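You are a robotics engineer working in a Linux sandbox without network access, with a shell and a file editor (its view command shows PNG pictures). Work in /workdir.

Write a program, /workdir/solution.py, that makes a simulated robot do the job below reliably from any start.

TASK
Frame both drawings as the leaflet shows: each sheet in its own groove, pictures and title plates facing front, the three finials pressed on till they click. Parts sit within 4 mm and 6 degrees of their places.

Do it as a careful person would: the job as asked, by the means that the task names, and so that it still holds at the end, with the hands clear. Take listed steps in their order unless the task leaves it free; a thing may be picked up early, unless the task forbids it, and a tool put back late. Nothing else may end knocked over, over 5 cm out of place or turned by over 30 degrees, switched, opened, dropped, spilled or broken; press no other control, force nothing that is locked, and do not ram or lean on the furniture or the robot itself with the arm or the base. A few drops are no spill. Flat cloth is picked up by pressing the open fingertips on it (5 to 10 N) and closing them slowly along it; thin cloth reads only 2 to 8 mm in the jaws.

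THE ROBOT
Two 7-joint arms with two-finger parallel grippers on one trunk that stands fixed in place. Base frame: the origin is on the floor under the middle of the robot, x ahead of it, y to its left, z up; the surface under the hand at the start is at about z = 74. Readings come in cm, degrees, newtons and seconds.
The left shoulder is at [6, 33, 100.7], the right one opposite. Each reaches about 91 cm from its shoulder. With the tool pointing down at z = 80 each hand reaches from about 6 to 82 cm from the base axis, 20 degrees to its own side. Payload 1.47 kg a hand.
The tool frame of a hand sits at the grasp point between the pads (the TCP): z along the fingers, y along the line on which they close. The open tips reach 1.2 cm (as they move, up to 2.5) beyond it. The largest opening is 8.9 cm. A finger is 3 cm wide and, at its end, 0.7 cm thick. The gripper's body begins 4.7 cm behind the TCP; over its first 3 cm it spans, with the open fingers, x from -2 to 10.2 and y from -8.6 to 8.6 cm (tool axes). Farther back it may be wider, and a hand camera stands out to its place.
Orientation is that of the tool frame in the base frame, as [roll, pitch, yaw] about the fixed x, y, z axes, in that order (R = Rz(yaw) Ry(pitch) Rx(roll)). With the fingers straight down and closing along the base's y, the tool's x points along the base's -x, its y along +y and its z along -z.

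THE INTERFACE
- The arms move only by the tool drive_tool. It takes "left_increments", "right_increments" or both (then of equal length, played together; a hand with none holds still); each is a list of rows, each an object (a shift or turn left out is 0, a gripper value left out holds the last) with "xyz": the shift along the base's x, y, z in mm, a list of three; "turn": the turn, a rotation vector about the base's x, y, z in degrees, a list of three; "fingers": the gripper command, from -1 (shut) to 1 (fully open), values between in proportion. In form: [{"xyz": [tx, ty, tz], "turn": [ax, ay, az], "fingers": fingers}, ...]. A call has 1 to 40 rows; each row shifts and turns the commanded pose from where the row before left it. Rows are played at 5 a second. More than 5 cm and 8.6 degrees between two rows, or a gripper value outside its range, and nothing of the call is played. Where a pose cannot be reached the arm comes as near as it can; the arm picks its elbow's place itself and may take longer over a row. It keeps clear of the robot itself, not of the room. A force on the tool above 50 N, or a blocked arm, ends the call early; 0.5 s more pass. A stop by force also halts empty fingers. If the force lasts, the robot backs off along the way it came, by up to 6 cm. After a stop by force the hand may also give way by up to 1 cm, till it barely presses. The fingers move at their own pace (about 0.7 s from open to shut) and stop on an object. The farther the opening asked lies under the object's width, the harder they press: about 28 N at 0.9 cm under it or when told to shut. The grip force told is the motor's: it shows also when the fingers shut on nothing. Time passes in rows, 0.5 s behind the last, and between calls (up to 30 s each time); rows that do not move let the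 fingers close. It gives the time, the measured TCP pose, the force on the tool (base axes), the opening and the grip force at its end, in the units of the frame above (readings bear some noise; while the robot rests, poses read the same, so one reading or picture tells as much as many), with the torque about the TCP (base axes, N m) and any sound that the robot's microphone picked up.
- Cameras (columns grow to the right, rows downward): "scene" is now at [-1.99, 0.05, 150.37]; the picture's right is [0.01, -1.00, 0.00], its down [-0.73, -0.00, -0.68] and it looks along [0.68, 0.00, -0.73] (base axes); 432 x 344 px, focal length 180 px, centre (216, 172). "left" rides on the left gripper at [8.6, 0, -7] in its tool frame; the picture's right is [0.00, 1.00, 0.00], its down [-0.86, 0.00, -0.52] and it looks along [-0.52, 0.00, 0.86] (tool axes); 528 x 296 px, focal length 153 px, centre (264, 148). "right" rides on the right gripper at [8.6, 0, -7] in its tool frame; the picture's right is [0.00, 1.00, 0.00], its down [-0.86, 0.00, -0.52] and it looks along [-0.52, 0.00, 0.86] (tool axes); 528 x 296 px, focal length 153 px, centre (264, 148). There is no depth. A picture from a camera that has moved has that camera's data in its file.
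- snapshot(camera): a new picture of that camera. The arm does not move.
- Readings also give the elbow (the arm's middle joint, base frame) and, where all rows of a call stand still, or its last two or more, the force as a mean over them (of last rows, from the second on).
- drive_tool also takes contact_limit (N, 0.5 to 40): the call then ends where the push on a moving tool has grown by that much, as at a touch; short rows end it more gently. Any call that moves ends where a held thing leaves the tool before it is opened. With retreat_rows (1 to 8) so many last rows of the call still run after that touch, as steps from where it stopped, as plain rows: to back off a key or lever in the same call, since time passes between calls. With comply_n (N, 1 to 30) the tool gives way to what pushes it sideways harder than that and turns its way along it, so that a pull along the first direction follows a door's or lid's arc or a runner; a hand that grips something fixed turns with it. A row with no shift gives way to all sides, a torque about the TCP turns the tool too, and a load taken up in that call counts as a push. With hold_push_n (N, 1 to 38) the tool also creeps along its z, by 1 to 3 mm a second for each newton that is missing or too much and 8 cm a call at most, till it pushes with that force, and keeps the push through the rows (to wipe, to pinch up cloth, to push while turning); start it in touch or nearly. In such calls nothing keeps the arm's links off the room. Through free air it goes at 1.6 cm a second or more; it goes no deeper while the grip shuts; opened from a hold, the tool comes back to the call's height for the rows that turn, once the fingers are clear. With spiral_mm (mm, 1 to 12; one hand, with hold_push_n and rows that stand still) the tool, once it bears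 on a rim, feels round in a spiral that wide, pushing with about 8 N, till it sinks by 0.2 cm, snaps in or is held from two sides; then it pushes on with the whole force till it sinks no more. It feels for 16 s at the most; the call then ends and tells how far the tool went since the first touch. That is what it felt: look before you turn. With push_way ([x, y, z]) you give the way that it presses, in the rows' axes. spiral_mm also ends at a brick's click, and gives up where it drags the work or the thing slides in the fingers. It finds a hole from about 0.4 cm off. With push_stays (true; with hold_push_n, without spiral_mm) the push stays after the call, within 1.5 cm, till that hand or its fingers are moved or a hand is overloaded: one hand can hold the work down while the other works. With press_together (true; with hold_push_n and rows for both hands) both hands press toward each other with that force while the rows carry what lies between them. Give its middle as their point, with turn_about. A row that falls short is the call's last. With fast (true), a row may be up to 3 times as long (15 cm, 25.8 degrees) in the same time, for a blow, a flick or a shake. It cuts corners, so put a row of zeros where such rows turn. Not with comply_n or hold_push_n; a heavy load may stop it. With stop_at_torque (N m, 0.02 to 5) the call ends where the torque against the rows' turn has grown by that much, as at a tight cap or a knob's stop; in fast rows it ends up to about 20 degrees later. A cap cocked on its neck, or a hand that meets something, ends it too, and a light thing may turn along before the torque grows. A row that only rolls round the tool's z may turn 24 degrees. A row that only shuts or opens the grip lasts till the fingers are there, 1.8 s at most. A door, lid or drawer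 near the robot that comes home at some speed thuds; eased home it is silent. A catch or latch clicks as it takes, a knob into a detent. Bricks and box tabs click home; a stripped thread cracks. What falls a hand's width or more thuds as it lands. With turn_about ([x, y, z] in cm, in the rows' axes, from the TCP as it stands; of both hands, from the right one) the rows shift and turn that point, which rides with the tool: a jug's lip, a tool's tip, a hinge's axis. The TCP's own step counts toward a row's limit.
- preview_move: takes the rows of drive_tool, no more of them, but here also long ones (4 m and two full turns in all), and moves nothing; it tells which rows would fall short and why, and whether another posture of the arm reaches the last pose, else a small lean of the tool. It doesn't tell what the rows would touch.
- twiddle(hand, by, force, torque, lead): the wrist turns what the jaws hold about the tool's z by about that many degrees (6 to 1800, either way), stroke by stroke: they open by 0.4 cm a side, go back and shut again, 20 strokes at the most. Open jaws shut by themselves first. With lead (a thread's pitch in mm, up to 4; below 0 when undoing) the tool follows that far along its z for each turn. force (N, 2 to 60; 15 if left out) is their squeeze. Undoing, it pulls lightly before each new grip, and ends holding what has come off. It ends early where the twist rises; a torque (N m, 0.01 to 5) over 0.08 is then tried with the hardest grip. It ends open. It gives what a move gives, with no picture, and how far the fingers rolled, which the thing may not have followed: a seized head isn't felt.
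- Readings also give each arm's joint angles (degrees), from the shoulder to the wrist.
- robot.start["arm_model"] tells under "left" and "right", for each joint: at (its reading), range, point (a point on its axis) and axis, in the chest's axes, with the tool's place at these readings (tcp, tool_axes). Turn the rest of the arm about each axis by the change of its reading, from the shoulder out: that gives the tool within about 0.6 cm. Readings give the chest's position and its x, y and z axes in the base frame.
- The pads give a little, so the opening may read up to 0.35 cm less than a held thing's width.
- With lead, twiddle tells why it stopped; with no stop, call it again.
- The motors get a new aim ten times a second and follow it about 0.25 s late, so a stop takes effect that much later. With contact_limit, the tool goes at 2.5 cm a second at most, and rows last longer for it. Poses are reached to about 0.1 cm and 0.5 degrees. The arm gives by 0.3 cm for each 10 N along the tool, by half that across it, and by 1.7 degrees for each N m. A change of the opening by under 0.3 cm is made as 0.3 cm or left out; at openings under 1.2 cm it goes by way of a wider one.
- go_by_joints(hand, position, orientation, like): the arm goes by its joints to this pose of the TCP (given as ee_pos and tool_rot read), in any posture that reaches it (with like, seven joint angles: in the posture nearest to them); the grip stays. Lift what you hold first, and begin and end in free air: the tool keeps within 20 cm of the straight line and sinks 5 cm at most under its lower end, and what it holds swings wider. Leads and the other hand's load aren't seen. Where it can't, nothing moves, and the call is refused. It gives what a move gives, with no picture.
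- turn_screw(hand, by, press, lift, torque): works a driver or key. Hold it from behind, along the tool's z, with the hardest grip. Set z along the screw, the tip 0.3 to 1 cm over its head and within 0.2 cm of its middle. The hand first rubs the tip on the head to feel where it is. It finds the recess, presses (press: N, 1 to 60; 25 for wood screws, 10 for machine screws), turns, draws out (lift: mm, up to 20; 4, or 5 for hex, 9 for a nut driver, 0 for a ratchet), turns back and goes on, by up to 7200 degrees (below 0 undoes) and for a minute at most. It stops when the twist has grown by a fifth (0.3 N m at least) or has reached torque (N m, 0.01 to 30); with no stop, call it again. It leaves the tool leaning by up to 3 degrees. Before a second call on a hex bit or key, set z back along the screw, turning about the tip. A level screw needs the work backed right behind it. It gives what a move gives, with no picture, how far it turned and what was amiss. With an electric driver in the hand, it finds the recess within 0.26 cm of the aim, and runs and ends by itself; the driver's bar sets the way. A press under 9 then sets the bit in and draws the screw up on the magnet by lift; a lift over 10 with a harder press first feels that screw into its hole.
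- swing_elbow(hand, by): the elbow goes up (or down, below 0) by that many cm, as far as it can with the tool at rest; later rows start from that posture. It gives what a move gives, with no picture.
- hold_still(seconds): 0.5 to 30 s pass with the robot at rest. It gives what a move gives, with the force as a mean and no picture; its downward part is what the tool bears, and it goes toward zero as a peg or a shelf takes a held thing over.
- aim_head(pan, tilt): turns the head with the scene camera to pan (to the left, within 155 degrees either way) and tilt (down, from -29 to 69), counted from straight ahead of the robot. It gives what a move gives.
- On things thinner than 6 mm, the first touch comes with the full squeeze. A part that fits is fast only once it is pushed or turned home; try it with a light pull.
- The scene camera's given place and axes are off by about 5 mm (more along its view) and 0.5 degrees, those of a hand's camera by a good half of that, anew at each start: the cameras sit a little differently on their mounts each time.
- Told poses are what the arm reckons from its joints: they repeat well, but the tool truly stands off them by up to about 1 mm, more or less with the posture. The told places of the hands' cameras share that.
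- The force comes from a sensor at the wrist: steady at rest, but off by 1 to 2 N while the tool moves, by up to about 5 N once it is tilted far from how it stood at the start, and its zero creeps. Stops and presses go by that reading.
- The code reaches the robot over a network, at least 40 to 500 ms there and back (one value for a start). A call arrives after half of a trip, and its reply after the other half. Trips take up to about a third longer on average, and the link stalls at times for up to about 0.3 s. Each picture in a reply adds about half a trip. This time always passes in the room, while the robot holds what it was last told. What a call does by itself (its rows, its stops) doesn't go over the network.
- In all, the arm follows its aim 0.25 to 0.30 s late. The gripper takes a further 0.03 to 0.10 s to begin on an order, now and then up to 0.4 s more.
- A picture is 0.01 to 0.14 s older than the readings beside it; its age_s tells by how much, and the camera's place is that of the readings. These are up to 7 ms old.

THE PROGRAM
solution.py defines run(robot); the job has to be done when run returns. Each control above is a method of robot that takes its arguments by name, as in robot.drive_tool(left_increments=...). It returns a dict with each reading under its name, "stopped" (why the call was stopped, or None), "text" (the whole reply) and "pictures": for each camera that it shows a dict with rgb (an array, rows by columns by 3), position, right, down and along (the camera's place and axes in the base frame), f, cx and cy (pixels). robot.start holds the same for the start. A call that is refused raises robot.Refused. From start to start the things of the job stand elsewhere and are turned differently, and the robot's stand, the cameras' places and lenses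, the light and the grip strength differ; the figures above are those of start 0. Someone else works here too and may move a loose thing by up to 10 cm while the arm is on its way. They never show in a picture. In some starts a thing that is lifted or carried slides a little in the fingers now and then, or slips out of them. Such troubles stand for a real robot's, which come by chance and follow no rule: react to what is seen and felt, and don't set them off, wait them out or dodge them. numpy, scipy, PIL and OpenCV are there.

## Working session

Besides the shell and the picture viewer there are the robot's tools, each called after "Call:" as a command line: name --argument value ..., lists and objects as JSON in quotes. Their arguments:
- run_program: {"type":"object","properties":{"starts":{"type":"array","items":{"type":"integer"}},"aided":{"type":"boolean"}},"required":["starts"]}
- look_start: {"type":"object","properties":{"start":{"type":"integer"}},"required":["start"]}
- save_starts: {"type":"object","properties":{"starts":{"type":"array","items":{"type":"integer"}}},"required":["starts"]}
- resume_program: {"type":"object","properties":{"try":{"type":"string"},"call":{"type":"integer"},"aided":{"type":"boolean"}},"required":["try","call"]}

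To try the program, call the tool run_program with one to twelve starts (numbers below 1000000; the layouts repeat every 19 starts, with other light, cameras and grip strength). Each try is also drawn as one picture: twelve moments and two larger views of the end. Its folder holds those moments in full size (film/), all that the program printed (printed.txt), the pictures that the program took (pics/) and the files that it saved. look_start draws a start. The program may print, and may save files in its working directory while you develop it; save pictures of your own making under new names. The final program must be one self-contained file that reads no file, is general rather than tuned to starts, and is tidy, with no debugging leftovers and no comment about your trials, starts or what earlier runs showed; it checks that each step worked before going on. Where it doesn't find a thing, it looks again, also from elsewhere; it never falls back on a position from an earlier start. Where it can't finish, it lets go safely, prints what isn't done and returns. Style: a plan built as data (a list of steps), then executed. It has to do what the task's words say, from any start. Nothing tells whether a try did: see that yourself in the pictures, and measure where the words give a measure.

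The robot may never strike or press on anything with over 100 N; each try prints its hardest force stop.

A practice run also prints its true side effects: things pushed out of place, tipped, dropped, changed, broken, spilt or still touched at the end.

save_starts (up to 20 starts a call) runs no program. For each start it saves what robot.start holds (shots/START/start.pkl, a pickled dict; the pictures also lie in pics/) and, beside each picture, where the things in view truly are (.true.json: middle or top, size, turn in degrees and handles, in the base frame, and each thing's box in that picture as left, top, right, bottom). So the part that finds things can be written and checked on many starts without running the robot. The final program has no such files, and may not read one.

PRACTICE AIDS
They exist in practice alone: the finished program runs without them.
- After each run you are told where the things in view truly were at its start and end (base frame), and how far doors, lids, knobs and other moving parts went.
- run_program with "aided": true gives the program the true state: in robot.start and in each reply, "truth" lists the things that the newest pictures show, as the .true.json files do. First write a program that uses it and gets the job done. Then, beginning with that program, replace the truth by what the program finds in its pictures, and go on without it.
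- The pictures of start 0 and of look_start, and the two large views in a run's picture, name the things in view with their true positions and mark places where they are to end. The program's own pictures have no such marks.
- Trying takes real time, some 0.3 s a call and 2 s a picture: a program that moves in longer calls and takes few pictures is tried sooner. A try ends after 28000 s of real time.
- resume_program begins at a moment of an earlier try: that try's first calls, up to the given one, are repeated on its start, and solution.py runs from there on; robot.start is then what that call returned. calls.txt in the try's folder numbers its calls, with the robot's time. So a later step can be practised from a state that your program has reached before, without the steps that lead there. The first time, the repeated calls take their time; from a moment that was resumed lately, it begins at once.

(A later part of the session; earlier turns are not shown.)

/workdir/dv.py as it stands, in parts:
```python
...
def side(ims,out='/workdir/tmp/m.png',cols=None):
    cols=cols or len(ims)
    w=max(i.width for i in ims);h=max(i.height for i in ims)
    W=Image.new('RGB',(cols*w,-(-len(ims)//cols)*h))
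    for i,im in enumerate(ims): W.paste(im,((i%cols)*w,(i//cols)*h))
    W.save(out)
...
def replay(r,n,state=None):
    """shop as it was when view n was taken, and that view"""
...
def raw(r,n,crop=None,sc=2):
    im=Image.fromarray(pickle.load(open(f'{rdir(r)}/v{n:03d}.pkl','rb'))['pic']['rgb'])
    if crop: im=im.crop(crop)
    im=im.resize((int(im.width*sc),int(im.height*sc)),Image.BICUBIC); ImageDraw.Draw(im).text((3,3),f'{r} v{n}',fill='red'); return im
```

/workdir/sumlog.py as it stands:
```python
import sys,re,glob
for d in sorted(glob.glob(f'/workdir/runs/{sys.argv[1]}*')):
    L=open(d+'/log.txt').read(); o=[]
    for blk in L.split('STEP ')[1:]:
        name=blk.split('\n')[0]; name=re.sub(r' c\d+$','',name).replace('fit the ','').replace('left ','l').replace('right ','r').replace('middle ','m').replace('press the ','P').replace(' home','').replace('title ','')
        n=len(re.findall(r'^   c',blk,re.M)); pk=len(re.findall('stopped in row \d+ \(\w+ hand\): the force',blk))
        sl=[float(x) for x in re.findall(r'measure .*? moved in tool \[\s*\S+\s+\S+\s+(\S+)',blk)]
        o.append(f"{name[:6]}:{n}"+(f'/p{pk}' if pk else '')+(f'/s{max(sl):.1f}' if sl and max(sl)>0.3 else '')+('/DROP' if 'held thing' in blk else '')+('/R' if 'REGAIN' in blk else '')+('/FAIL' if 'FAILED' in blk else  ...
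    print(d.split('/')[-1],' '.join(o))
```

Call:
run_program --starts '[4,6,8,15,11,13,14,16,17,19]' --aided true

```text
start 4: the program ran to its end; ended at 969 s after 465 calls; force stops 0; side effects: none; picture: runs/021_start4/film.png
truly, at the start (base frame, cm): frame plinth middle [63.1, 2.8, 75.2], turned -90.0 degrees; end post middle [73.2, 57.2, 75.8], turned -98.0 degrees; middle post middle [69.0, 23.2, 82.9], turned -90.0 degrees; end post middle [68.7, -23.3, 82.9], turned 89.0 degrees; glazing pane middle [65.5, 39.0, 81.1], turned -90.0 degrees; window mount middle [60.8, 39.0, 81.2], turned -90.0 degrees; pot study middle [56.5, 39.0, 81.1], turned -90.0 degrees; backing board middle [70.0, 39.0, 81.1], turned -90.0 degrees; gold title plate middle [56.5, 29.0, 76.4], turned -90.0 degrees; glazing pane middle [65.1, -33.3, 81.1], turned -91.0 degrees; window mount middle [60.4, -33.3, 81.2], turned -91.0 degrees; leaf study middle [56.1, -33.2, 81.1], turned -91.0 degrees; backing board middle [69.6, -33.4, 81.1], turned -91.0 degrees; silver title plate middle [56.2, -23.2, 76.4], turned -91.0 degrees; top rail middle [66.7, -17.4, 77.2], turned -1.0 degrees; finial middle [62.0, 29.0, 77.3], turned -90.0 degrees
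truly, at the end (base frame, cm): frame plinth middle [54.2, 2.8, 75.2], turned -90.0 degrees; end post middle [55.6, 14.9, 83.5], turned -91.0 degrees; middle post middle [55.6, 2.7, 83.5], turned -90.0 degrees; end post middle [55.6, -9.4, 83.5], turned 90.0 degrees; glazing pane middle [54.7, 8.9, 83.2], turned -90.0 degrees; window mount middle [55.3, 8.8, 83.2], turned -90.0 degrees; pot study middle [55.9, 8.8, 83.2], turned -90.0 degrees; gold title plate middle [51.1, 8.8, 76.8], turned -90.0 degrees; glazing pane middle [54.7, -3.3, 83.2], turned -90.0 degrees; window mount middle [55.3, -3.3, 83.2], turned -90.0 degrees; leaf study middle [55.9, -3.3, 83.2], turned -90.0 degrees; silver title plate middle [51.0, -3.4, 76.8], turned -90.0 degrees; top rail middle [55.6, 2.8, 90.6], turned -90.0 degrees
The frame is built.
calls 465 views 119 cpu 174

start 6: the program ran to its end; ended at 718 s after 411 calls; force stops 0; side effects: none; picture: runs/021_start6/film.png
truly, at the start (base frame, cm): frame plinth middle [65.2, 1.5, 75.2], turned -150.0 degrees; end post middle [69.0, 29.0, 82.9], turned -90.0 degrees; middle post middle [69.0, 23.2, 82.9], turned -90.0 degrees; end post middle [69.0, -23.0, 82.9], turned 90.0 degrees; glazing pane middle [65.5, 39.0, 81.1], turned -90.0 degrees; window mount middle [60.8, 39.0, 81.2], turned -90.0 degrees; pot study middle [56.5, 39.0, 81.1], turned -90.0 degrees; backing board middle [70.0, 39.0, 81.1], turned -90.0 degrees; gold title plate middle [56.5, 29.0, 76.4], turned -90.0 degrees; glazing pane middle [65.5, -33.0, 81.1], turned -90.0 degrees; window mount middle [60.8, -33.0, 81.2], turned -90.0 degrees; leaf study middle [56.5, -33.0, 81.1], turned -90.0 degrees; backing board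 middle [70.0, -33.0, 81.1], turned -90.0 degrees; silver title plate middle [56.5, -23.0, 76.4], turned -90.0 degrees; top rail middle [67.0, -17.1, 77.2], turned 0.0 degrees; finial middle [60.1, 28.1, 76.7], turned 89.0 degrees
truly, at the end (base frame, cm): frame plinth middle [54.0, 3.3, 75.2], turned -94.0 degrees; end post middle [56.1, 15.4, 83.5], turned -94.0 degrees; middle post middle [55.4, 3.2, 83.5], turned -94.0 degrees; end post middle [54.7, -8.9, 83.5], turned 87.0 degrees; glazing pane middle [54.9, 9.3, 83.2], turned -93.0 degrees; window mount middle [55.5, 9.3, 83.2], turned -93.0 degrees; pot study middle [56.1, 9.4, 83.2], turned -93.0 degrees; backing board middle [49.2, 28.6, 75.3], turned -91.0 degrees; gold title plate middle [56.5, 29.0, 76.4], turned -90.0 degrees; glazing pane middle [54.1, -2.8, 83.2], turned -94.0 degrees; window mount middle [54.8, -2.8, 83.2], turned -94.0 degrees; leaf study middle [55.4, -2.9, 83.2], turned -94.0 degrees; backing board middle [56.0, -2.9, 83.2], turned -94.0 degrees; silver title plate middle [50.5, -2.6, 76.8], turned -93.0 degrees; top rail middle [55.4, 3.2, 90.6], turned -94.0 degrees; finial middle [56.1, 15.4, 92.7], turned 81.0 degrees
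fit the left backing: the left hand lost what it held
fit the left backing: the left backing cannot be taken as it lies
fit the left backing: the left backing cannot be taken as it lies
fit the left title plate: the left title plate cannot be taken as it lies
fit the left title plate: the left title plate cannot be taken as it lies
fit the left title plate: the left title plate cannot be taken as it lies
The frame is built.
calls 411 views 106 cpu 43

start 8: the program ran to its end; ended at 703 s after 416 calls; force stops 0; side effects: none; picture: runs/021_start8/film.png
truly, at the start (base frame, cm): frame plinth middle [68.9, -17.1, 75.2], turned -3.0 degrees; end post middle [74.0, 19.0, 82.9], turned -90.0 degrees; middle post middle [74.0, 13.2, 82.9], turned -90.0 degrees; end post middle [74.0, -33.0, 82.9], turned 90.0 degrees; glazing pane middle [70.5, 29.0, 81.1], turned -90.0 degrees; window mount middle [65.8, 29.0, 81.2], turned -90.0 degrees; pot study middle [61.5, 29.0, 81.1], turned -90.0 degrees; backing board middle [75.0, 29.0, 81.1], turned -90.0 degrees; gold title plate middle [61.5, 19.0, 76.4], turned -90.0 degrees; glazing pane middle [70.5, -43.0, 81.1], turned -90.0 degrees; window mount middle [65.8, -43.0, 81.2], turned -90.0 degrees; leaf study middle [61.5, -43.0, 81.1], turned -90.0 degrees; backing board middle [75.0, -43.0, 81.1], turned -90.0 degrees; silver title plate middle [61.5, -33.0, 76.4], turned -90.0 degrees; top rail middle [72.0, -27.1, 77.2], turned 0.0 degrees; finial middle [67.0, 19.0, 77.3], turned -90.0 degrees
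truly, at the end (base frame, cm): frame plinth middle [54.2, -6.9, 75.2], turned -89.0 degrees; end post middle [55.5, 5.2, 83.5], turned -90.0 degrees; middle post middle [55.6, -6.9, 83.5], turned -89.0 degrees; end post middle [55.7, -19.1, 83.5], turned 89.0 degrees; glazing pane middle [54.6, -0.8, 83.2], turned -89.0 degrees; window mount middle [55.3, -0.8, 83.2], turned -89.0 degrees; pot study middle [55.9, -0.8, 83.2], turned -89.0 degrees; gold title plate middle [51.0, -0.9, 76.8], turned -90.0 degrees; glazing pane middle [54.7, -13.0, 83.2], turned -89.0 degrees; window mount middle [55.3, -13.0, 83.2], turned -89.0 degrees; leaf study middle [56.0, -13.0, 83.2], turned -89.0 degrees; silver title plate middle [51.1, -13.0, 76.8], turned -89.0 degrees; top rail middle [55.6, -7.0, 90.6], turned -90.0 degrees; finial middle [55.5, 5.3, 92.7], turned -90.0 degrees; finial middle [55.6, -6.9, 92.7], turned -15.0 degrees; finial middle [55.7, -19.1, 92.7], turned -89.0 degrees
The frame is built.
calls 416 views 106 cpu 45

start 15: the program ran to its end; ended at 984 s after 487 calls; force stops 0; side effects: none; picture: runs/021_start15/film.png
truly, at the start (base frame, cm): frame plinth middle [57.7, -5.6, 75.2], turned -17.0 degrees; end post middle [63.9, 27.1, 82.9], turned -88.0 degrees; middle post middle [64.2, 21.3, 82.9], turned -88.0 degrees; end post middle [63.2, -29.5, 82.9], turned 93.0 degrees; glazing pane middle [60.1, 37.0, 81.1], turned -88.0 degrees; window mount middle [55.4, 36.8, 81.2], turned -88.0 degrees; pot study middle [51.1, 36.6, 81.1], turned -88.0 degrees; backing board middle [64.6, 37.1, 81.1], turned -88.0 degrees; gold title plate middle [51.5, 26.6, 76.4], turned -88.0 degrees; glazing pane middle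 [60.2, -39.7, 81.1], turned -87.0 degrees; window mount middle [55.5, -39.9, 81.2], turned -87.0 degrees; leaf study middle [51.2, -40.1, 81.1], turned -87.0 degrees; backing board middle [64.7, -39.4, 81.1], turned -87.0 degrees; silver title plate middle [50.7, -30.1, 76.4], turned -87.0 degrees; top rail middle [60.9, -23.7, 77.2], turned 3.0 degrees; finial middle [58.5, 28.5, 76.7], turned 38.0 degrees
truly, at the end (base frame, cm): frame plinth middle [51.2, -1.4, 75.2], turned -89.0 degrees; end post middle [52.3, 10.8, 83.5], turned -90.0 degrees; middle post middle [52.6, -1.4, 83.5], turned -89.0 degrees; end post middle [52.9, -13.5, 83.5], turned 91.0 degrees; glazing pane middle [51.5, 4.7, 83.2], turned -89.0 degrees; window mount middle [52.1, 4.7, 83.2], turned -89.0 degrees; pot study middle [52.7, 4.8, 83.2], turned -89.0 degrees; backing board middle [53.4, 4.8, 83.2], turned -89.0 degrees; gold title plate middle [47.9, 4.6, 76.8], turned -89.0 degrees; glazing pane middle [51.8, -7.5, 83.2], turned -89.0 degrees; window mount middle [52.4, -7.5, 83.2], turned -89.0 degrees; leaf study middle [53.0, -7.4, 83.2], turned -89.0 degrees; backing board middle [53.7, -7.4, 83.2], turned -89.0 degrees; silver title plate middle [48.1, -7.6, 76.8], turned -89.0 degrees; top rail middle [52.6, -1.4, 90.6], turned -89.0 degrees; finial middle [52.3, 10.9, 92.7], turned -76.0 degrees
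The frame is built.
calls 487 views 116 cpu 135

start 11: the program ran to its end; ended at 771 s after 456 calls; force stops 0; side effects: none; picture: runs/021_start11/film.png
truly, at the start (base frame, cm): frame plinth middle [65.9, 0.1, 75.2], turned -152.0 degrees; end post middle [68.0, 28.2, 82.9], turned -94.0 degrees; middle post middle [67.6, 22.4, 82.9], turned -94.0 degrees; end post middle [69.0, -23.0, 82.9], turned 90.0 degrees; glazing pane middle [65.1, 38.4, 81.1], turned -94.0 degrees; window mount middle [60.8, 38.7, 81.2], turned -94.0 degrees; pot study middle [56.2, 39.0, 81.1], turned -94.0 degrees; backing board middle [69.6, 38.1, 81.1], turned -94.0 degrees; gold title plate middle [55.5, 29.0, 76.4], turned -94.0 degrees; glazing pane middle [65.5, -33.0, 81.1], turned -90.0 degrees; window mount middle [60.8, -33.0, 81.2], turned -90.0 degrees; leaf study middle [56.5, -33.0, 81.1], turned -90.0 degrees; backing board middle [70.0, -33.0, 81.1], turned -90.0 degrees; silver title plate middle [56.5, -23.0, 76.4], turned -90.0 degrees; top rail middle [67.0, -17.1, 77.2], turned 0.0 degrees; finial middle [61.4, 30.9, 76.7], turned 28.0 degrees
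truly, at the end (base frame, cm): frame plinth middle [54.0, 3.1, 75.2], turned -93.0 degrees; end post middle [56.0, 15.2, 83.5], turned -93.0 degrees; middle post middle [55.4, 3.1, 83.5], turned -91.0 degrees; end post middle [54.9, -9.1, 83.5], turned 87.0 degrees; glazing pane middle [54.7, 9.1, 83.2], turned -93.0 degrees; window mount middle [55.4, 9.2, 83.2], turned -93.0 degrees; pot study middle [56.0, 9.1, 83.2], turned -93.0 degrees; backing board middle [56.6, 9.1, 83.2], turned -93.0 degrees; gold title plate middle [51.2, 9.4, 76.8], turned -93.0 degrees; glazing pane middle [54.3, -3.0, 83.2], turned -93.0 degrees; window mount middle [54.9, -3.0, 83.2], turned -93.0 degrees; leaf study middle [55.5, -3.0, 83.2], turned -93.0 degrees; backing board middle [56.1, -3.1, 83.2], turned -93.0 degrees; silver title plate middle [50.7, -2.9, 76.8], turned -92.0 degrees; top rail middle [55.4, 3.0, 90.6], turned -92.0 degrees; finial middle [56.0, 15.2, 92.7], turned -10.0 degrees
The frame is built.
calls 456 views 110 cpu 43

start 13: the program ran to its end; ended at 800 s after 443 calls; force stops 0; side effects: none; picture: runs/021_start13/film.png
truly, at the start (base frame, cm): frame plinth middle [57.0, 4.3, 75.2], turned -8.0 degrees; end post middle [64.0, 24.0, 82.9], turned -90.0 degrees; middle post middle [64.0, 18.2, 82.9], turned -90.0 degrees; end post middle [64.0, -28.0, 82.9], turned 90.0 degrees; glazing pane middle [60.5, 34.0, 81.1], turned -90.0 degrees; window mount middle [55.8, 34.0, 81.2], turned -90.0 degrees; pot study middle [51.5, 34.0, 81.1], turned -90.0 degrees; backing board middle [65.0, 34.0, 81.1], turned -90.0 degrees; gold title plate middle [51.5, 24.0, 76.4], turned -90.0 degrees; glazing pane middle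 [60.5, -38.0, 81.1], turned -90.0 degrees; window mount middle [55.8, -38.0, 81.2], turned -90.0 degrees; leaf study middle [51.5, -38.0, 81.1], turned -90.0 degrees; backing board middle [65.0, -38.0, 81.1], turned -90.0 degrees; silver title plate middle [51.5, -28.0, 76.4], turned -90.0 degrees; top rail middle [62.0, -22.1, 77.2], turned 0.0 degrees; finial middle [56.7, 22.6, 76.7], turned 49.0 degrees
truly, at the end (base frame, cm): frame plinth middle [52.0, -2.0, 75.2], turned -87.0 degrees; end post middle [52.7, 10.3, 83.5], turned -86.0 degrees; middle post middle [53.4, -1.9, 83.5], turned -85.0 degrees; end post middle [54.0, -14.1, 83.5], turned 94.0 degrees; glazing pane middle [52.1, 4.2, 83.2], turned -87.0 degrees; window mount middle [52.7, 4.2, 83.2], turned -87.0 degrees; pot study middle [53.4, 4.3, 83.2], turned -87.0 degrees; gold title plate middle [48.5, 4.0, 76.8], turned -87.0 degrees; glazing pane middle [52.8, -8.0, 83.2], turned -87.0 degrees; window mount middle [53.4, -8.0, 83.2], turned -87.0 degrees; leaf study middle [54.0, -7.9, 83.2], turned -87.0 degrees; silver title plate middle [49.1, -8.2, 76.8], turned -87.0 degrees; top rail middle [53.4, -1.9, 90.6], turned -87.0 degrees; finial middle [52.7, 10.4, 92.7], turned 48.0 degrees; finial middle [53.4, -1.9, 92.7], turned -178.0 degrees; finial middle [54.0, -14.1, 92.7], turned -87.0 degrees
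The frame is built.
calls 443 views 109 cpu 48

start 14: the program ran to its end; ended at 789 s after 424 calls; force stops 0; side effects: none; picture: runs/021_start14/film.png
truly, at the start (base frame, cm): frame plinth middle [59.7, -3.0, 75.2], turned 8.0 degrees; end post middle [63.3, 24.7, 82.9], turned -93.0 degrees; middle post middle [63.0, 18.9, 82.9], turned -93.0 degrees; end post middle [62.7, -28.5, 82.9], turned 94.0 degrees; glazing pane middle [60.4, 34.9, 81.1], turned -93.0 degrees; window mount middle [55.7, 35.2, 81.2], turned -93.0 degrees; pot study middle [51.4, 35.4, 81.1], turned -93.0 degrees; backing board middle [64.9, 34.6, 81.1], turned -93.0 degrees; gold title plate middle [50.8, 25.5, 76.4], turned -93.0 degrees; glazing pane middle [60.0, -38.8, 81.1], turned -86.0 degrees; window mount middle [55.3, -39.1, 81.2], turned -86.0 degrees; leaf study middle [51.0, -39.4, 81.1], turned -86.0 degrees; backing board middle [64.4, -38.4, 81.1], turned -86.0 degrees; silver title plate middle [50.3, -29.4, 76.4], turned -86.0 degrees; top rail middle [60.3, -22.8, 77.2], turned 4.0 degrees; finial middle [58.0, 23.9, 76.7], turned -136.0 degrees
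truly, at the end (base frame, cm): frame plinth middle [51.0, -1.8, 75.2], turned -88.0 degrees; end post middle [52.0, 10.4, 83.5], turned -88.0 degrees; middle post middle [52.4, -1.8, 83.5], turned -88.0 degrees; end post middle [52.8, -13.9, 83.5], turned 92.0 degrees; glazing pane middle [51.3, 4.4, 83.2], turned -88.0 degrees; window mount middle [51.9, 4.4, 83.2], turned -88.0 degrees; pot study middle [52.5, 4.4, 83.2], turned -88.0 degrees; gold title plate middle [47.6, 4.2, 76.8], turned -88.0 degrees; glazing pane middle [51.7, -7.8, 83.2], turned -88.0 degrees; window mount middle [52.3, -7.8, 83.2], turned -88.0 degrees; leaf study middle [52.9, -7.8, 83.2], turned -88.0 degrees; silver title plate middle [48.0, -8.0, 76.8], turned -88.0 degrees; top rail middle [52.4, -1.8, 90.6], turned -88.0 degrees; finial middle [52.0, 10.4, 92.7], turned 81.0 degrees; finial middle [52.4, -1.8, 92.7], turned 173.0 degrees; finial middle [52.8, -13.9, 92.7], turned -73.0 degrees
fit the right title plate: the right hand finds no way to [ 49. -29.  83.]
The frame is built.
calls 424 views 108 cpu 58

start 16: the program ran to its end; ended at 958 s after 431 calls; force stops 0; side effects: none; picture: runs/021_start16/film.png
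truly, at the start (base frame, cm): frame plinth middle [58.6, -7.4, 75.2], turned -145.0 degrees; end post middle [64.1, 20.7, 82.9], turned -89.0 degrees; middle post middle [64.2, 14.9, 82.9], turned -89.0 degrees; end post middle [64.0, -33.0, 82.9], turned 90.0 degrees; glazing pane middle [60.5, 30.6, 81.1], turned -89.0 degrees; window mount middle [55.8, 30.5, 81.2], turned -89.0 degrees; pot study middle [51.5, 30.5, 81.1], turned -89.0 degrees; backing board middle [65.0, 30.7, 81.1], turned -89.0 degrees; gold title plate middle [51.6, 20.5, 76.4], turned -89.0 degrees; glazing pane middle [60.5, -43.0, 81.1], turned -90.0 degrees; window mount middle [55.8, -43.0, 81.2], turned -90.0 degrees; leaf study middle [51.5, -43.0, 81.1], turned -90.0 degrees; backing board middle [65.0, -43.0, 81.1], turned -90.0 degrees; silver title plate middle [51.5, -33.0, 76.4], turned -90.0 degrees; top rail middle [62.0, -27.1, 77.2], turned 0.0 degrees; finial middle [58.7, 22.8, 76.7], turned 40.0 degrees
truly, at the end (base frame, cm): frame plinth middle [52.1, -6.4, 75.2], turned -93.0 degrees; end post middle [54.1, 5.7, 83.5], turned -92.0 degrees; middle post middle [53.5, -6.4, 83.5], turned -92.0 degrees; end post middle [53.0, -18.6, 83.5], turned 87.0 degrees; glazing pane middle [52.9, -0.4, 83.2], turned -92.0 degrees; window mount middle [53.5, -0.4, 83.2], turned -93.0 degrees; pot study middle [54.1, -0.3, 83.2], turned -92.0 degrees; gold title plate middle [49.3, -0.2, 76.8], turned -93.0 degrees; glazing pane middle [52.3, -12.5, 83.2], turned -92.0 degrees; window mount middle [52.9, -12.5, 83.2], turned -92.0 degrees; leaf study middle [53.6, -12.6, 83.2], turned -92.0 degrees; silver title plate middle [48.7, -12.4, 76.8], turned -93.0 degrees; top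 rail middle [53.6, -6.4, 90.6], turned -93.0 degrees; finial middle [25.6, 48.6, 74.9], turned 47.0 degrees; finial middle [58.6, 16.6, 76.7], turned -16.0 degrees; finial middle [53.0, -18.6, 92.7], turned -92.0 degrees
set the plinth ready: the plinth is not where it was
fit the middle finial: go_by_joints was refused: it found no way there; nothing moved
fit the middle finial: go_by_joints was refused: it found no way there; nothing moved
fit the middle finial: go_by_joints was refused: it found no way there; nothing moved
fit the middle finial: go_by_joints was refused: it found no way there; nothing moved
fit the middle finial: go_by_joints was refused: it found no way there; nothing moved
fit the middle finial: go_by_joints was refused: it found no way there; nothing moved
press the middle finial home: go_by_joints was refused: it found no way there; nothing moved
press the middle finial home: go_by_joints was refused: it found no way there; nothing moved
press the middle finial home: go_by_joints was refused: it found no way there; nothing moved
press the middle finial home: go_by_joints was refused: it found no way there; nothing moved
press the middle finial home: go_by_joints was refused: it found no way there; nothing moved
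press the middle finial home: go_by_joints was refused: it found no way there; nothing moved
fit the left finial: the left finial cannot be taken as it lies
fit the left finial: the left finial cannot be taken as it lies
fit the left finial: the left finial cannot be taken as it lies
press the left finial home: the left finial cannot be taken as it lies
press the left finial home: the left finial cannot be taken as it lies
press the left finial home: the left finial cannot be taken as it lies
The frame is built.
calls 431 views 114 cpu 268

start 17: the program ran to its end; ended at 979 s after 425 calls; force stops 0; side effects: none; picture: runs/021_start17/film.png
truly, at the start (base frame, cm): frame plinth middle [67.4, -5.2, 75.2], turned 44.0 degrees; end post middle [69.0, 19.0, 82.9], turned -90.0 degrees; middle post middle [69.0, 13.2, 82.9], turned -90.0 degrees; end post middle [68.9, -33.1, 82.9], turned 92.0 degrees; glazing pane middle [65.5, 29.0, 81.1], turned -90.0 degrees; window mount middle [60.8, 29.0, 81.2], turned -90.0 degrees; pot study middle [56.5, 29.0, 81.1], turned -90.0 degrees; backing board middle [70.0, 29.0, 81.1], turned -90.0 degrees; gold title plate middle [56.5, 19.0, 76.4], turned -90.0 degrees; glazing pane middle [65.7, -43.1, 81.1], turned -88.0 degrees; window mount middle [61.0, -43.3, 81.2], turned -88.0 degrees; leaf study middle [56.7, -43.4, 81.1], turned -88.0 degrees; backing board middle [70.2, -43.0, 81.1], turned -88.0 degrees; silver title plate middle [56.4, -33.4, 76.4], turned -88.0 degrees; top rail middle [66.7, -27.2, 77.2], turned 2.0 degrees; finial middle [62.0, 19.0, 77.3], turned -90.0 degrees
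truly, at the end (base frame, cm): frame plinth middle [54.2, -7.3, 75.2], turned -89.0 degrees; end post middle [55.3, 4.9, 83.5], turned -89.0 degrees; middle post middle [55.6, -7.3, 83.5], turned -90.0 degrees; end post middle [55.8, -19.4, 83.5], turned 91.0 degrees; glazing pane middle [54.5, -1.2, 83.2], turned -89.0 degrees; window mount middle [55.1, -1.2, 83.2], turned -89.0 degrees; pot study middle [55.8, -1.2, 83.2], turned -89.0 degrees; gold title plate middle [50.9, -1.2, 76.8], turned -89.0 degrees; glazing pane middle [54.7, -13.3, 83.2], turned -89.0 degrees; window mount middle [55.3, -13.3, 83.2], turned -89.0 degrees; leaf study middle [56.0, -13.3, 83.2], turned -89.0 degrees; silver title plate middle [51.1, -13.5, 76.8], turned -89.0 degrees; top rail middle [55.6, -7.3, 90.6], turned -89.0 degrees; finial middle [55.3, 4.9, 92.7], turned -134.0 degrees; finial middle [61.8, 15.3, 76.7], turned 72.0 degrees; finial middle [55.8, -19.4, 92.7], turned 81.0 degrees
fit the middle finial: the middle finial cannot be taken as it lies
fit the middle finial: the middle finial cannot be taken as it lies
fit the middle finial: the middle finial cannot be taken as it lies
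press the middle finial home: the middle finial cannot be taken as it lies
press the middle finial home: the middle finial cannot be taken as it lies
press the middle finial home: the middle finial cannot be taken as it lies
The frame is built.
calls 425 views 115 cpu 280

start 19: the program ran to its end; ended at 759 s after 437 calls; force stops 0; side effects: none; picture: runs/021_start19/film.png
truly, at the start (base frame, cm): frame plinth middle [64.2, 3.3, 75.2], turned -112.0 degrees; end post middle [69.0, 29.0, 82.9], turned -90.0 degrees; middle post middle [69.0, 23.2, 82.9], turned -90.0 degrees; end post middle [66.8, -41.7, 82.6], turned -72.0 degrees; glazing pane middle [65.5, 39.0, 81.1], turned -90.0 degrees; window mount middle [60.8, 39.0, 81.2], turned -90.0 degrees; pot study middle [56.5, 39.0, 81.1], turned -90.0 degrees; backing board middle [70.0, 39.0, 81.1], turned -90.0 degrees; gold title plate middle [56.5, 29.0, 76.4], turned -90.0 degrees; glazing pane middle [65.5, -33.0, 81.1], turned -90.0 degrees; window mount middle [60.8, -33.0, 81.2], turned -90.0 degrees; leaf study middle [56.5, -33.0, 81.1], turned -90.0 degrees; backing board middle [70.0, -33.0, 81.1], turned -90.0 degrees; silver title plate middle [56.5, -23.0, 76.4], turned -90.0 degrees; top rail middle [67.0, -17.1, 77.2], turned 0.0 degrees; finial middle [62.0, 29.0, 77.3], turned -90.0 degrees
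truly, at the end (base frame, cm): frame plinth middle [54.1, 3.1, 75.2], turned -95.0 degrees; end post middle [56.6, 15.1, 83.5], turned -95.0 degrees; middle post middle [55.5, 3.0, 83.5], turned -95.0 degrees; end post middle [54.4, -9.1, 83.5], turned 85.0 degrees; glazing pane middle [55.1, 9.2, 83.2], turned -95.0 degrees; window mount middle [55.8, 9.1, 83.2], turned -95.0 degrees; pot study middle [56.4, 9.1, 83.2], turned -95.0 degrees; gold title plate middle [51.5, 9.5, 76.8], turned -95.0 degrees; glazing pane middle [54.0, -2.9, 83.2], turned -95.0 degrees; window mount middle [54.6, -3.0, 83.2], turned -95.0 degrees; leaf study middle [55.2, -3.1, 83.2], turned -95.0 degrees; silver title plate middle [50.5, -2.7, 76.8], turned -95.0 degrees; top rail middle [55.6, 3.0, 90.6], turned -95.0 degrees; finial middle [56.6, 15.1, 92.7], turned -95.0 degrees
The frame is built.
calls 437 views 113 cpu 97
```

```bash
cd /workdir; python3 sumlog.py 021 2>/dev/null; grep -n -A28 "STEP fit the left backing" runs/021_start6/log.txt | cut -c1-190; echo; grep -n -A50 "STEP fit the middle finial" runs/021_start16/log.txt | cut -c1-170; echo;  grep -n -A12 "STEP fit the middle finial" runs/021_start17/log.txt | cut -c1-170
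```

```text
021_start11 find t:23 set th:10 lpost:20 rpost:22 mpost:21 lbacki:20 rbacki:21/p1 ldrawi:21 rdrawi:21 lmount:21 rmount:22 lpane:22 rpane:21 rail:19 rfinia:17/p1 Prfini:10/p1 mfinia:18/p1 Pmfini:9/p1 lfinia:21/p1 Plfini:11/p1 lplate:68/p15 rplate:17/p1/s0.3 take t:1
021_start13 find t:23 set th:10 lpost:21 rpost:21/p1 mpost:21/s0.3 lbacki:20/p1 rbacki:21/p1 ldrawi:22 rdrawi:21 lmount:21 rmount:22 lpane:21 rpane:21 rail:18 rfinia:17/p1 Prfini:9/p1 mfinia:18/p1 Pmfini:11/p1 lfinia:21 Plfini:11/p1 lplate:51/p11 rplate:20 take t:2
021_start14 find t:23 set th:10 lpost:28/p2 rpost:21 mpost:21/s1.7 lbacki:20/p1 rbacki:21/p1 ldrawi:25/p1/s0.6 rdrawi:21 lmount:21 rmount:22 lpane:21 rpane:24/p1 rail:19 rfinia:17/p1 Prfini:9/p1 mfinia:18/p1 Pmfini:11/p1 lfinia:21/p1 Plfini:10/p1 lplate:19/p1/s0.4 rplate:20/p1/R take t:2
021_start15 find t:23 set th:9 lpost:25/p1/s1.5 rpost:21/p1 mpost:21/s1.4 lbacki:23/p1 rbacki:21/p1 ldrawi:31/p3/s0.5 rdrawi:21 lmount:24/p1 rmount:22 lpane:21 rpane:21 rail:19 rfinia:17/p1 Prfini:10/p1 mfinia:37/p2 Pmfini:12/p1 lfinia:36/p1 Plfini:11/p1 lplate:35/p5 rplate:25/p2 take t:2
021_start16 find t:23 set th:21/DROP/R lpost:21/s0.4 rpost:21/s0.5 mpost:21/s0.3 lbacki:20/p1 rbacki:27/p3 ldrawi:21 rdrawi:21 lmount:22 rmount:22 lpane:21 rpane:21/s2.0 rail:19 rfinia:17/p1 Prfini:10/p1 mfinia:12/R/FAIL Pmfini:0/R/FAIL lfinia:17/R/FAIL Plfini:18/R/FAIL lplate:17 rplate:25/p2 take t:2
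021_start17 find t:23 set th:11 lpost:27/p2/s1.6 rpost:21 mpost:21/s1.8 lbacki:20 rbacki:21/p1 ldrawi:22 rdrawi:21 lmount:21 rmount:22 lpane:21 rpane:21 rail:19 rfinia:21 Prfini:11/p1 mfinia:18/R/FAIL Pmfini:18/R/FAIL lfinia:17/p1 Plfini:9/p1 lplate:17 rplate:21 take t:2
021_start19 find t:23 set th:9 lpost:20/p1 rpost:26 mpost:28/p2 lbacki:20/p1 rbacki:21/p1 ldrawi:21 rdrawi:21 lmount:22 rmount:22 lpane:21/s0.7 rpane:21 rail:18 rfinia:39/p2 Prfini:12/p1 mfinia:18/p1 Pmfini:10/p1 lfinia:17/p1 Plfini:10/p1 lplate:17 rplate:19 take t:2
021_start4 find t:23 set th:9 lpost:42/p1 rpost:22/p1/s0.3 mpost:21/s2.5 lbacki:20/p1 rbacki:21/p1 ldrawi:21 rdrawi:21 lmount:24/p1/s0.3 rmount:22 lpane:22/s2.5 rpane:21 rail:19 rfinia:17/p1 Prfini:11/p1 mfinia:52/p3 Pmfini:9/p1 lfinia:17/p1 Plfini:10/p1 lplate:20/p1 rplate:19 take t:2
021_start6 find t:23 set th:10 lpost:23/p1 rpost:22 mpost:27/p2/s1.8 lbacki:25/DROP/R/FAIL rbacki:20/p1 ldrawi:24/p2 rdrawi:21 lmount:21 rmount:21 lpane:22 rpane:21 rail:19 rfinia:17/p1 Prfini:9/p1 mfinia:18/p1 Pmfini:11/p1 lfinia:22/p1 Plfini:10/p1 lplate:1/R/FAIL rplate:23/p2 take t:1
021_start8 find t:25 set th:11 lpost:22/p1 rpost:21/s1.7 mpost:21 lbacki:20/p1 rbacki:22/p1 ldrawi:22 rdrawi:21 lmount:21 rmount:22 lpane:21 rpane:21/s1.2 rail:18 rfinia:17 Prfini:11/p1 mfinia:19/p1 Pmfini:12/p1 lfinia:17/p1 Plfini:12/p1 lplate:17 rplate:21/p1 take t:2
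174:STEP fit the left backing c105
175- choose_carry left cost 1.0 hold 0 w 0.3 cam 90 lean 0 -> 86 0 False [0.1s]
176-   c106 t191.3 drive l n13 [69.91, 38.96, 92.39] F [0.2, 0.1, 0.1] op 2.26  
177-   c107 view 32 left
178- anchor left rack share 0.66 len 362 at [66.91 33.05 75.82] 0.2  [0.1s]
179- presence left backing 0.74 [0.0s]
180-   c108 t192.9 drive l n3 [69.89, 39.09, 91.14] F [0.0, -0.2, 0.0] op 2.26  
181-   c109 t195.2 drive l n8 [69.88, 39.0, 87.37] F [0.1, 0.0, 0.1] op 2.26  
182-   c110 t196.3 drive l n1 [69.89, 39.0, 87.42] F [0.3, -0.1, 0.6] op 0.3  
183-   c111 t197.6 drive l n3 [69.89, 38.99, 89.45] F [0.2, 0.0, -0.2] op 0.3  
184-   c112 t200.2 drive l n16 [64.0, 25.84, 109.46] F [0.2, -0.1, 0.1] op 0.0 stopped in row 10 (left hand): the held thing thud
185- !insert: the left hand lost what it held
186- REGAIN
187-   c113 t203.2 drive l n11 [34.03, 42.06, 109.99] F [0.1, -0.1, 0.0] op 0.0  
188-   c114 t207.6 drive l n15 [57.07, 25.96, 100.05] F [0.1, 0.1, -0.2] op 8.88  
189-   c115 view 33 left
190-   c116 t210.2 drive l n9 [54.02, 25.47, 100.01] F [0.2, -0.1, 0.1] op 8.88  
191-   c117 view 34 left
192-   c118 t213.0 drive l n9 [54.54, 22.09, 100.06] F [0.0, -0.1, 0.0] op 8.88  
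193-   c119 view 35 left
194- best_way_round left backing 0.86 [49.17 28.56 75.11] up [0.   0.99 0.14] [0.1s]
195- hunt left backing 0.86 [49.17 28.56 75.11] up [0.   0.99 0.14] [1.3s]
196-   c120 t216.8 drive l n8 [47.82, 30.96, 86.92] F [-0.1, 0.1, 0.2] op 8.88  
197-   c121 view 36 left
198-   c122 t224.7 drive l n33 [47.83, 26.16, 86.9] F [0.0, 0.1, 0.0] op 8.88  
199-   c123 view 37 left
200- best_way_round left backing 0.85 [49.18 28.54 75.31] up [0.01 0.99 0.17] [0.1s]
201- inspect left backing True err [-0.02 -0.06  0.01] yaw 179.7 tilt 99 [0.6s]
202- !choose_carry: the left backing cannot be taken as it lies

528:STEP fit the middle finial c328
529-   c329 t555.8 drive r n16 [34.06, -42.08, 110.01] F [-0.3, -1.1, 0.0] op 0.0  
530-   c330 t559.7 drive l n14 [58.75, 22.76, 84.02] F [-0.2, -0.3, -0.1] op 8.88  
531-   c331 view 92 left
532-   c332 t563.8 drive l n15 [60.5, 22.8, 83.87] F [-0.1, -0.4, -0.1] op 8.88  
533-   c333 view 93 left
534- best_way_round middle finial 0.80 [58.81 22.85 76.72] up [-0.99  0.06  0.09] [0.1s]
535- inspect middle finial True err [0.11 0.05 0.02] yaw 136.4 tilt 85 [0.4s]
536- choose_carry left cost 53.3 hold 7 w 1.9 cam -34 lean 40 -> 42 45 False [6.2s]
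537-   c334 t574.2 drive l n12 [57.83, 23.63, 82.99] F [-0.1, -0.4, -0.1] op 3.75  
538-   c335 view 94 left
539-   c336 t575.8 drive l n3 [57.84, 23.68, 81.72] F [-0.2, -0.5, 0.2] op 3.75  
540-   c337 t577.7 drive l n6 [57.92, 23.66, 78.9] F [0.4, -0.5, 0.0] op 3.75  
541-   c338 t579.1 drive l n1 [57.94, 23.7, 78.91] F [0.0, -0.4, 0.0] op 1.84  
542-   c339 t580.4 drive l n3 [57.92, 23.75, 80.92] F [-0.1, -0.4, -0.1] op 1.84  
543-   c340 t586.9 drive l n16 [33.95, 42.01, 110.04] F [0.1, -0.4, -0.1] op 1.84  
544- !insert: go_by_joints was refused: it found no way there; nothing moved
545- REGAIN
546- !insert: go_by_joints was refused: it found no way there; nothing moved
547- REGAIN
548- !insert: go_by_joints was refused: it found no way there; nothing moved
549- REGAIN
550-FAILED fit the middle finial
551-STEP press the middle finial home c346
552- !insert: go_by_joints was refused: it found no way there; nothing moved
553- REGAIN
554- !insert: go_by_joints was refused: it found no way there; nothing moved
555- REGAIN
556- !insert: go_by_joints was refused: it found no way there; nothing moved
557- REGAIN
558-FAILED press the middle finial home
559-STEP fit the left finial c352
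560-   c353 t598.3 drive l n14 [57.11, 19.21, 83.27] F [-0.2, -0.4, -0.1] op 8.88  thud
561-   c354 view 95 left
562-   c355 t604.6 drive l n22 [58.58, 21.29, 86.64] F [-0.2, -0.4, 0.1] op 8.88  
563-   c356 view 96 left
564- best_way_round left finial 0.79 [58.65 16.55 76.74] up [-0.99 -0.07  0.09] [0.1s]
565- inspect left finial True err [ 0.05 -0.05  0.04] yaw 61.6 tilt 85 [0.3s]
566- !choose_carry: the left finial cannot be taken as it lies
567- REGAIN
568-   c357 t638.0 drive l n12 [33.88, 41.99, 110.03] F [-0.2, -0.7, -0.1] op 8.88  
569-   c358 t641.7 drive l n14 [58.56, 16.42, 84.02] F [-0.1, -0.7, 0.5] op 8.88  
570-   c359 view 97 left
571-   c360 t645.8 drive l n15 [60.36, 16.48, 83.82] F [-0.4, -0.6, 0.3] op 8.88  
572-   c361 view 98 left
573- best_way_round left finial 0.79 [58.65 16.56 76.73] up [-1.   -0.03  0.09] [0.1s]
574- inspect left finial True err [ 33.05 -32.04   1.83] yaw 21.8 tilt 85 [0.3s]
575- !choose_carry: the left finial cannot be taken as it lies
576- REGAIN
577-   c362 t679.6 drive l n14 [33.97, 42.05, 110.04] F [-0.5, -0.7, 0.0] op 8.88  
578-   c363 t681.5 go_by l n0 [34.03, 42.05, 109.98] F [-0.3, -0.4, 0.3] op 8.88  

518:STEP fit the middle finial c323
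519-   c324 t568.0 drive r n16 [33.78, -41.98, 109.98] F [-0.2, 0.5, 0.4] op 0.0  
520-   c325 t572.4 drive l n15 [61.79, 15.22, 83.88] F [-0.1, -0.3, -0.4] op 8.87  
521-   c326 view 91 left
522-   c327 t576.5 drive l n15 [63.56, 15.2, 83.63] F [0.0, -0.2, -0.4] op 8.87  
523-   c328 view 92 left
524- best_way_round middle finial 0.84 [61.78 15.3  76.74] up [-0.98  0.18  0.09] [0.1s]
525- inspect middle finial True err [-0.22 -3.7  -0.56] yaw -29.7 tilt 0 [0.3s]
526- !choose_carry: the middle finial cannot be taken as it lies
527- REGAIN
528-   c329 t610.3 drive l n14 [34.07, 42.0, 110.04] F [0.1, 0.0, -0.4] op 8.87  
529-   c330 t614.2 drive l n15 [61.91, 15.28, 84.01] F [0.1, 0.1, -0.4] op 8.87  
530-   c331 view 93 left
```

```bash
cd /workdir && grep -h "measure.*post" runs/021_start*/log.txt | python3 -c "
import sys,re
for l in sys.stdin:
    m=re.search(r'measure (.*?) moved in tool \[(.*?)\] over.*err \[(.*?)\]',l)
    if m and (abs(float(m[2].split()[2]))>0.35 or abs(float(m[3].split()[2]))>0.25): print(m[1],'|',m[2],'| err',m[3])
"; grep -n -A45 "STEP fit the left title" runs/021_start11/log.txt | cut -c1-220; cat > tmp/a.py <<'E'
from dv import *
for n in (94,95,97):
    sh,v=replay('021_start16',n); print(sh.hands['left'].joints)
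side([raw('021_start17',n,sc=1.5) for n in (91,92)],cols=2)
E
./py tmp/a.py
```

```text
middle post | -0.04  0.    0.31  0.   -0.21 -0.   | err  0.07 -0.07 -0.27
middle post | -0.04 -0.    1.71  0.08 -0.36 -0.02 | err -0.02 -0.05 -1.56
left post |  0.02 -0.02  1.52  0.05  0.21 -0.03 | err -0.06  0.16 -1.5 
left post |  0.    0.01 -1.25  0.01 -0.36  0.01 | err -0.03  0.04 -0.24
middle post |  0.05 -0.02  1.37  0.05  0.13 -0.02 | err -0.03  0.01 -1.39
middle post |  0.04 -0.01  0.91 -0.01  0.12  0.01 | err  0.    0.14 -2.31
left post | -0.08  0.01  0.38  0.06 -0.07 -0.01 | err -0.03 -0.01 -0.41
left post | -0.01  0.02 -0.   -0.02 -0.4   0.01 | err  0.02 -0.07 -0.38
right post | -0.04 -0.04  0.45  0.02 -0.24 -0.02 | err  0.07  0.06 -0.42
middle post | -0.06  0.02  0.34  0.06 -0.35 -0.01 | err  0.06 -0.12 -0.43
middle post |  0.02  0.   -0.    0.02  0.02  0.   | err  0.07 -0.14 -0.38
left post | -0.03 -0.02  1.59  0.03 -0.07 -0.02 | err -0.04 -0.08 -1.65
left post | -0.06 -0.01 -1.46  0.01  0.08  0.   | err -0.07 -0.07 -0.1 
middle post | -0.08 -0.03  1.75  0.03 -0.04 -0.01 | err -0.07 -0.09 -1.75
middle post |  0.06  0.01 -0.78  0.03 -0.11 -0.01 | err -0.04 -0.08 -0.98
middle post |  0.02  0.   -0.01  0.02  0.01  0.   | err -0.12 -0.01 -0.28
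middle post |  0.1  -0.02  2.55  0.03  0.39 -0.01 | err  0.03  0.05 -2.54
middle post | -0.03  0.   -0.91  0.   -0.17  0.01 | err  0.03  0.02 -1.65
left post | -0.01  0.02  0.27 -0.02 -0.09  0.01 | err  0.03  0.09 -0.29
middle post | -0.07  0.01  1.78 -0.02 -0.16 -0.   | err -0.05 -0.06 -1.75
middle post |  0.04 -0.02 -1.44  0.01 -0.08 -0.   | err -0.02 -0.05 -0.25
right post | -0.03 -0.02  1.71  0.03  0.01 -0.01 | err  0.04  0.1  -1.65
right post | -0.02  0.   -1.56 -0.   -0.13  0.01 | err  0.05  0.11 -0.02
595:STEP fit the left title plate c370
596- choose_carry right cost 53.4 hold 3 w 5.6 cam 177 lean 40 -> 178 40 False [4.8s]
597-   c371 t635.3 drive l n16 [33.93, 41.8, 110.02] F [-0.3, 0.2, -0.7] op 0.0  
598-   c372 t644.9 drive r n40 [54.91, 28.94, 86.54] F [-1.4, -0.2, -0.7] op 6.99  
599-   c373 t646.3 drive r n2 [54.95, 28.93, 82.44] F [-1.4, 0.3, -1.4] op 6.99  
600-   c374 view 101 right
601- anchor left rack share 0.65 len 296 at [66.19 32.27 75.82] -3.6  [0.1s]
602- presence left title plate 0.80 [0.0s]
603-   c375 t648.0 drive r n3 [54.82, 29.1, 81.27] F [-1.2, 0.1, -1.5] op 6.99  
604-   c376 t649.9 drive r n6 [54.72, 28.9, 78.69] F [-1.1, 0.2, -1.0] op 6.99  
605-   c377 t651.8 drive r n1 [54.73, 28.93, 78.63] F [-1.2, 0.0, -1.5] op 5.61  
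606-   c378 t653.0 drive r n3 [54.72, 28.88, 80.59] F [-1.3, 0.2, -1.6] op 5.61  
607-   c379 t656.4 drive r n13 [50.49, 9.16, 96.29] F [-1.1, 0.1, -1.4] op 5.61  
608-   c380 view 102 right
609- anchor plinth share 0.65 len 478 at [53.92  3.04 76.43] -92.5 err [-0.08 -0.06  0.03] yaw -0.5 tilt 0 [0.3s]
610- measure left title plate moved in tool [ 0.26  0.    0.17 -0.01  2.    0.02] over seat [ 0.1  -0.07 16.89 -2.19  0.03] err [-0.25  0.04  0.03] yaw 0.5 tilt 0 [0.4s]
611-   c381 t663.8 drive r n15 [50.43, 9.36, 81.45] F [-1.2, 0.0, -1.6] op 5.61  
612-   c382 t664.7 drive r n1 [50.44, 9.35, 81.43] F [-1.2, 0.0, -1.6] op 5.61  
613-   c383 view 103 right
614- anchor plinth share 0.64 len 321 at [54.23  2.96 76.35] -93.1 err [ 0.23 -0.14 -0.05] yaw -1.1 tilt 0 [0.2s]
615- measure left title plate moved in tool [-0.03 -0.02 -0.05  0.03 -1.95 -0.03] over seat [-0.07 -0.27  2.24  2.   -0.  ] err [-0.12  0.    0.08] yaw 0.7 tilt 2 [0.3s]
616-   c384 t666.4 drive r n2 [50.86, 9.27, 80.55] F [-1.1, 0.0, -1.4] op 5.61  
617-   c385 t667.9 drive r n8 [50.88, 9.29, 80.4] F [-1.2, 0.2, -1.4] op 5.61 stopped in row 4 (right hand): the force on t 
618-   c386 t668.8 drive r n1 [50.86, 9.26, 80.71] F [-1.1, 0.1, -1.6] op 5.61  
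619-   c387 t669.9 drive r n2 [50.87, 9.37, 80.58] F [-1.0, 0.2, -1.3] op 5.61  
620-   c388 t671.5 drive r n8 [50.88, 9.38, 80.39] F [-1.2, -0.2, -0.9] op 5.61 stopped in row 4 (right hand): the force on t 
621-   c389 t672.4 drive r n1 [50.87, 9.36, 80.7] F [-1.1, 0.2, -1.4] op 5.61  
622-   c390 t673.5 drive r n2 [50.69, 9.24, 80.63] F [-1.2, 0.1, -1.5] op 5.61  
623-   c391 t675.0 drive r n8 [50.68, 9.27, 80.39] F [-1.3, 0.0, -0.9] op 5.61 stopped in row 4 (right hand): the force on t 
624-   c392 t675.9 drive r n1 [50.68, 9.27, 80.71] F [-1.1, 0.2, -1.7] op 5.61  
625-   c393 t677.0 drive r n2 [50.86, 9.15, 80.58] F [-1.1, 0.1, -1.6] op 5.61  
626-   c394 t678.5 drive r n8 [50.87, 9.17, 80.4] F [-1.3, 0.1, -1.1] op 5.61 stopped in row 4 (right hand): the force on t 
627-   c395 t679.4 drive r n1 [50.88, 9.18, 80.69] F [-1.2, 0.1, -1.5] op 5.61  
628-   c396 t680.5 drive r n2 [50.82, 9.42, 80.58] F [-0.9, 0.1, -1.6] op 5.61  
629-   c397 t682.0 drive r n8 [50.83, 9.42, 80.38] F [-1.1, -0.1, -1.2] op 5.61 stopped in row 4 (right hand): the force on t 
630-   c398 t682.9 drive r n1 [50.82, 9.43, 80.69] F [-0.8, 0.1, -1.6] op 5.61  
631-   c399 t684.0 drive r n2 [50.68, 9.11, 80.57] F [-1.0, 0.1, -1.4] op 5.61  
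632-   c400 t685.5 drive r n8 [50.73, 9.16, 80.37] F [-1.1, 0.0, -1.2] op 5.61 stopped in row 4 (right hand): the force on t 
633-   c401 t686.5 drive r n1 [50.72, 9.12, 80.7] F [-1.2, 0.1, -1.5] op 5.61  
634-   c402 t687.4 drive r n1 [50.73, 9.13, 80.69] F [-1.2, 0.1, -1.3] op 5.61  
635-   c403 view 104 right
636- anchor plinth share 0.68 len 317 at [54.11  3.13 76.41] -93.1 err [0.11 0.03 0.01] yaw -1.1 tilt 0 [0.2s]
637- measure left title plate moved in tool [-0.16  0.    0.02 -0.01  3.97  0.02] over seat [ 0.31 -0.    1.47 -3.76 -0.01] err [-0.15 -0.02  0.17] yaw -0.1 tilt 0 [0.3s]
638-   c404 t689.1 drive r n2 [50.71, 9.44, 80.51] F [-1.2, 0.0, -1.7] op 5.61  
639-   c405 t690.5 drive r n7 [50.73, 9.54, 80.33] F [-1.3, -0.1, -1.0] op 5.61 stopped in row 4 (right hand): the force on t 
640-   c406 t691.5 drive r n1 [50.7, 9.49, 80.64] F [-1.3, 0.1, -1.5] op 5.61  
[-58.7  32.5  62.6 142.1  -0.3  -7.6 -42.8]
[-52.3  32.2  62.2 129.2 -19.8  21.2 -40.3]
[-14.6  28.6  36.1 106.8 -21.1  51.4 121.7]
```

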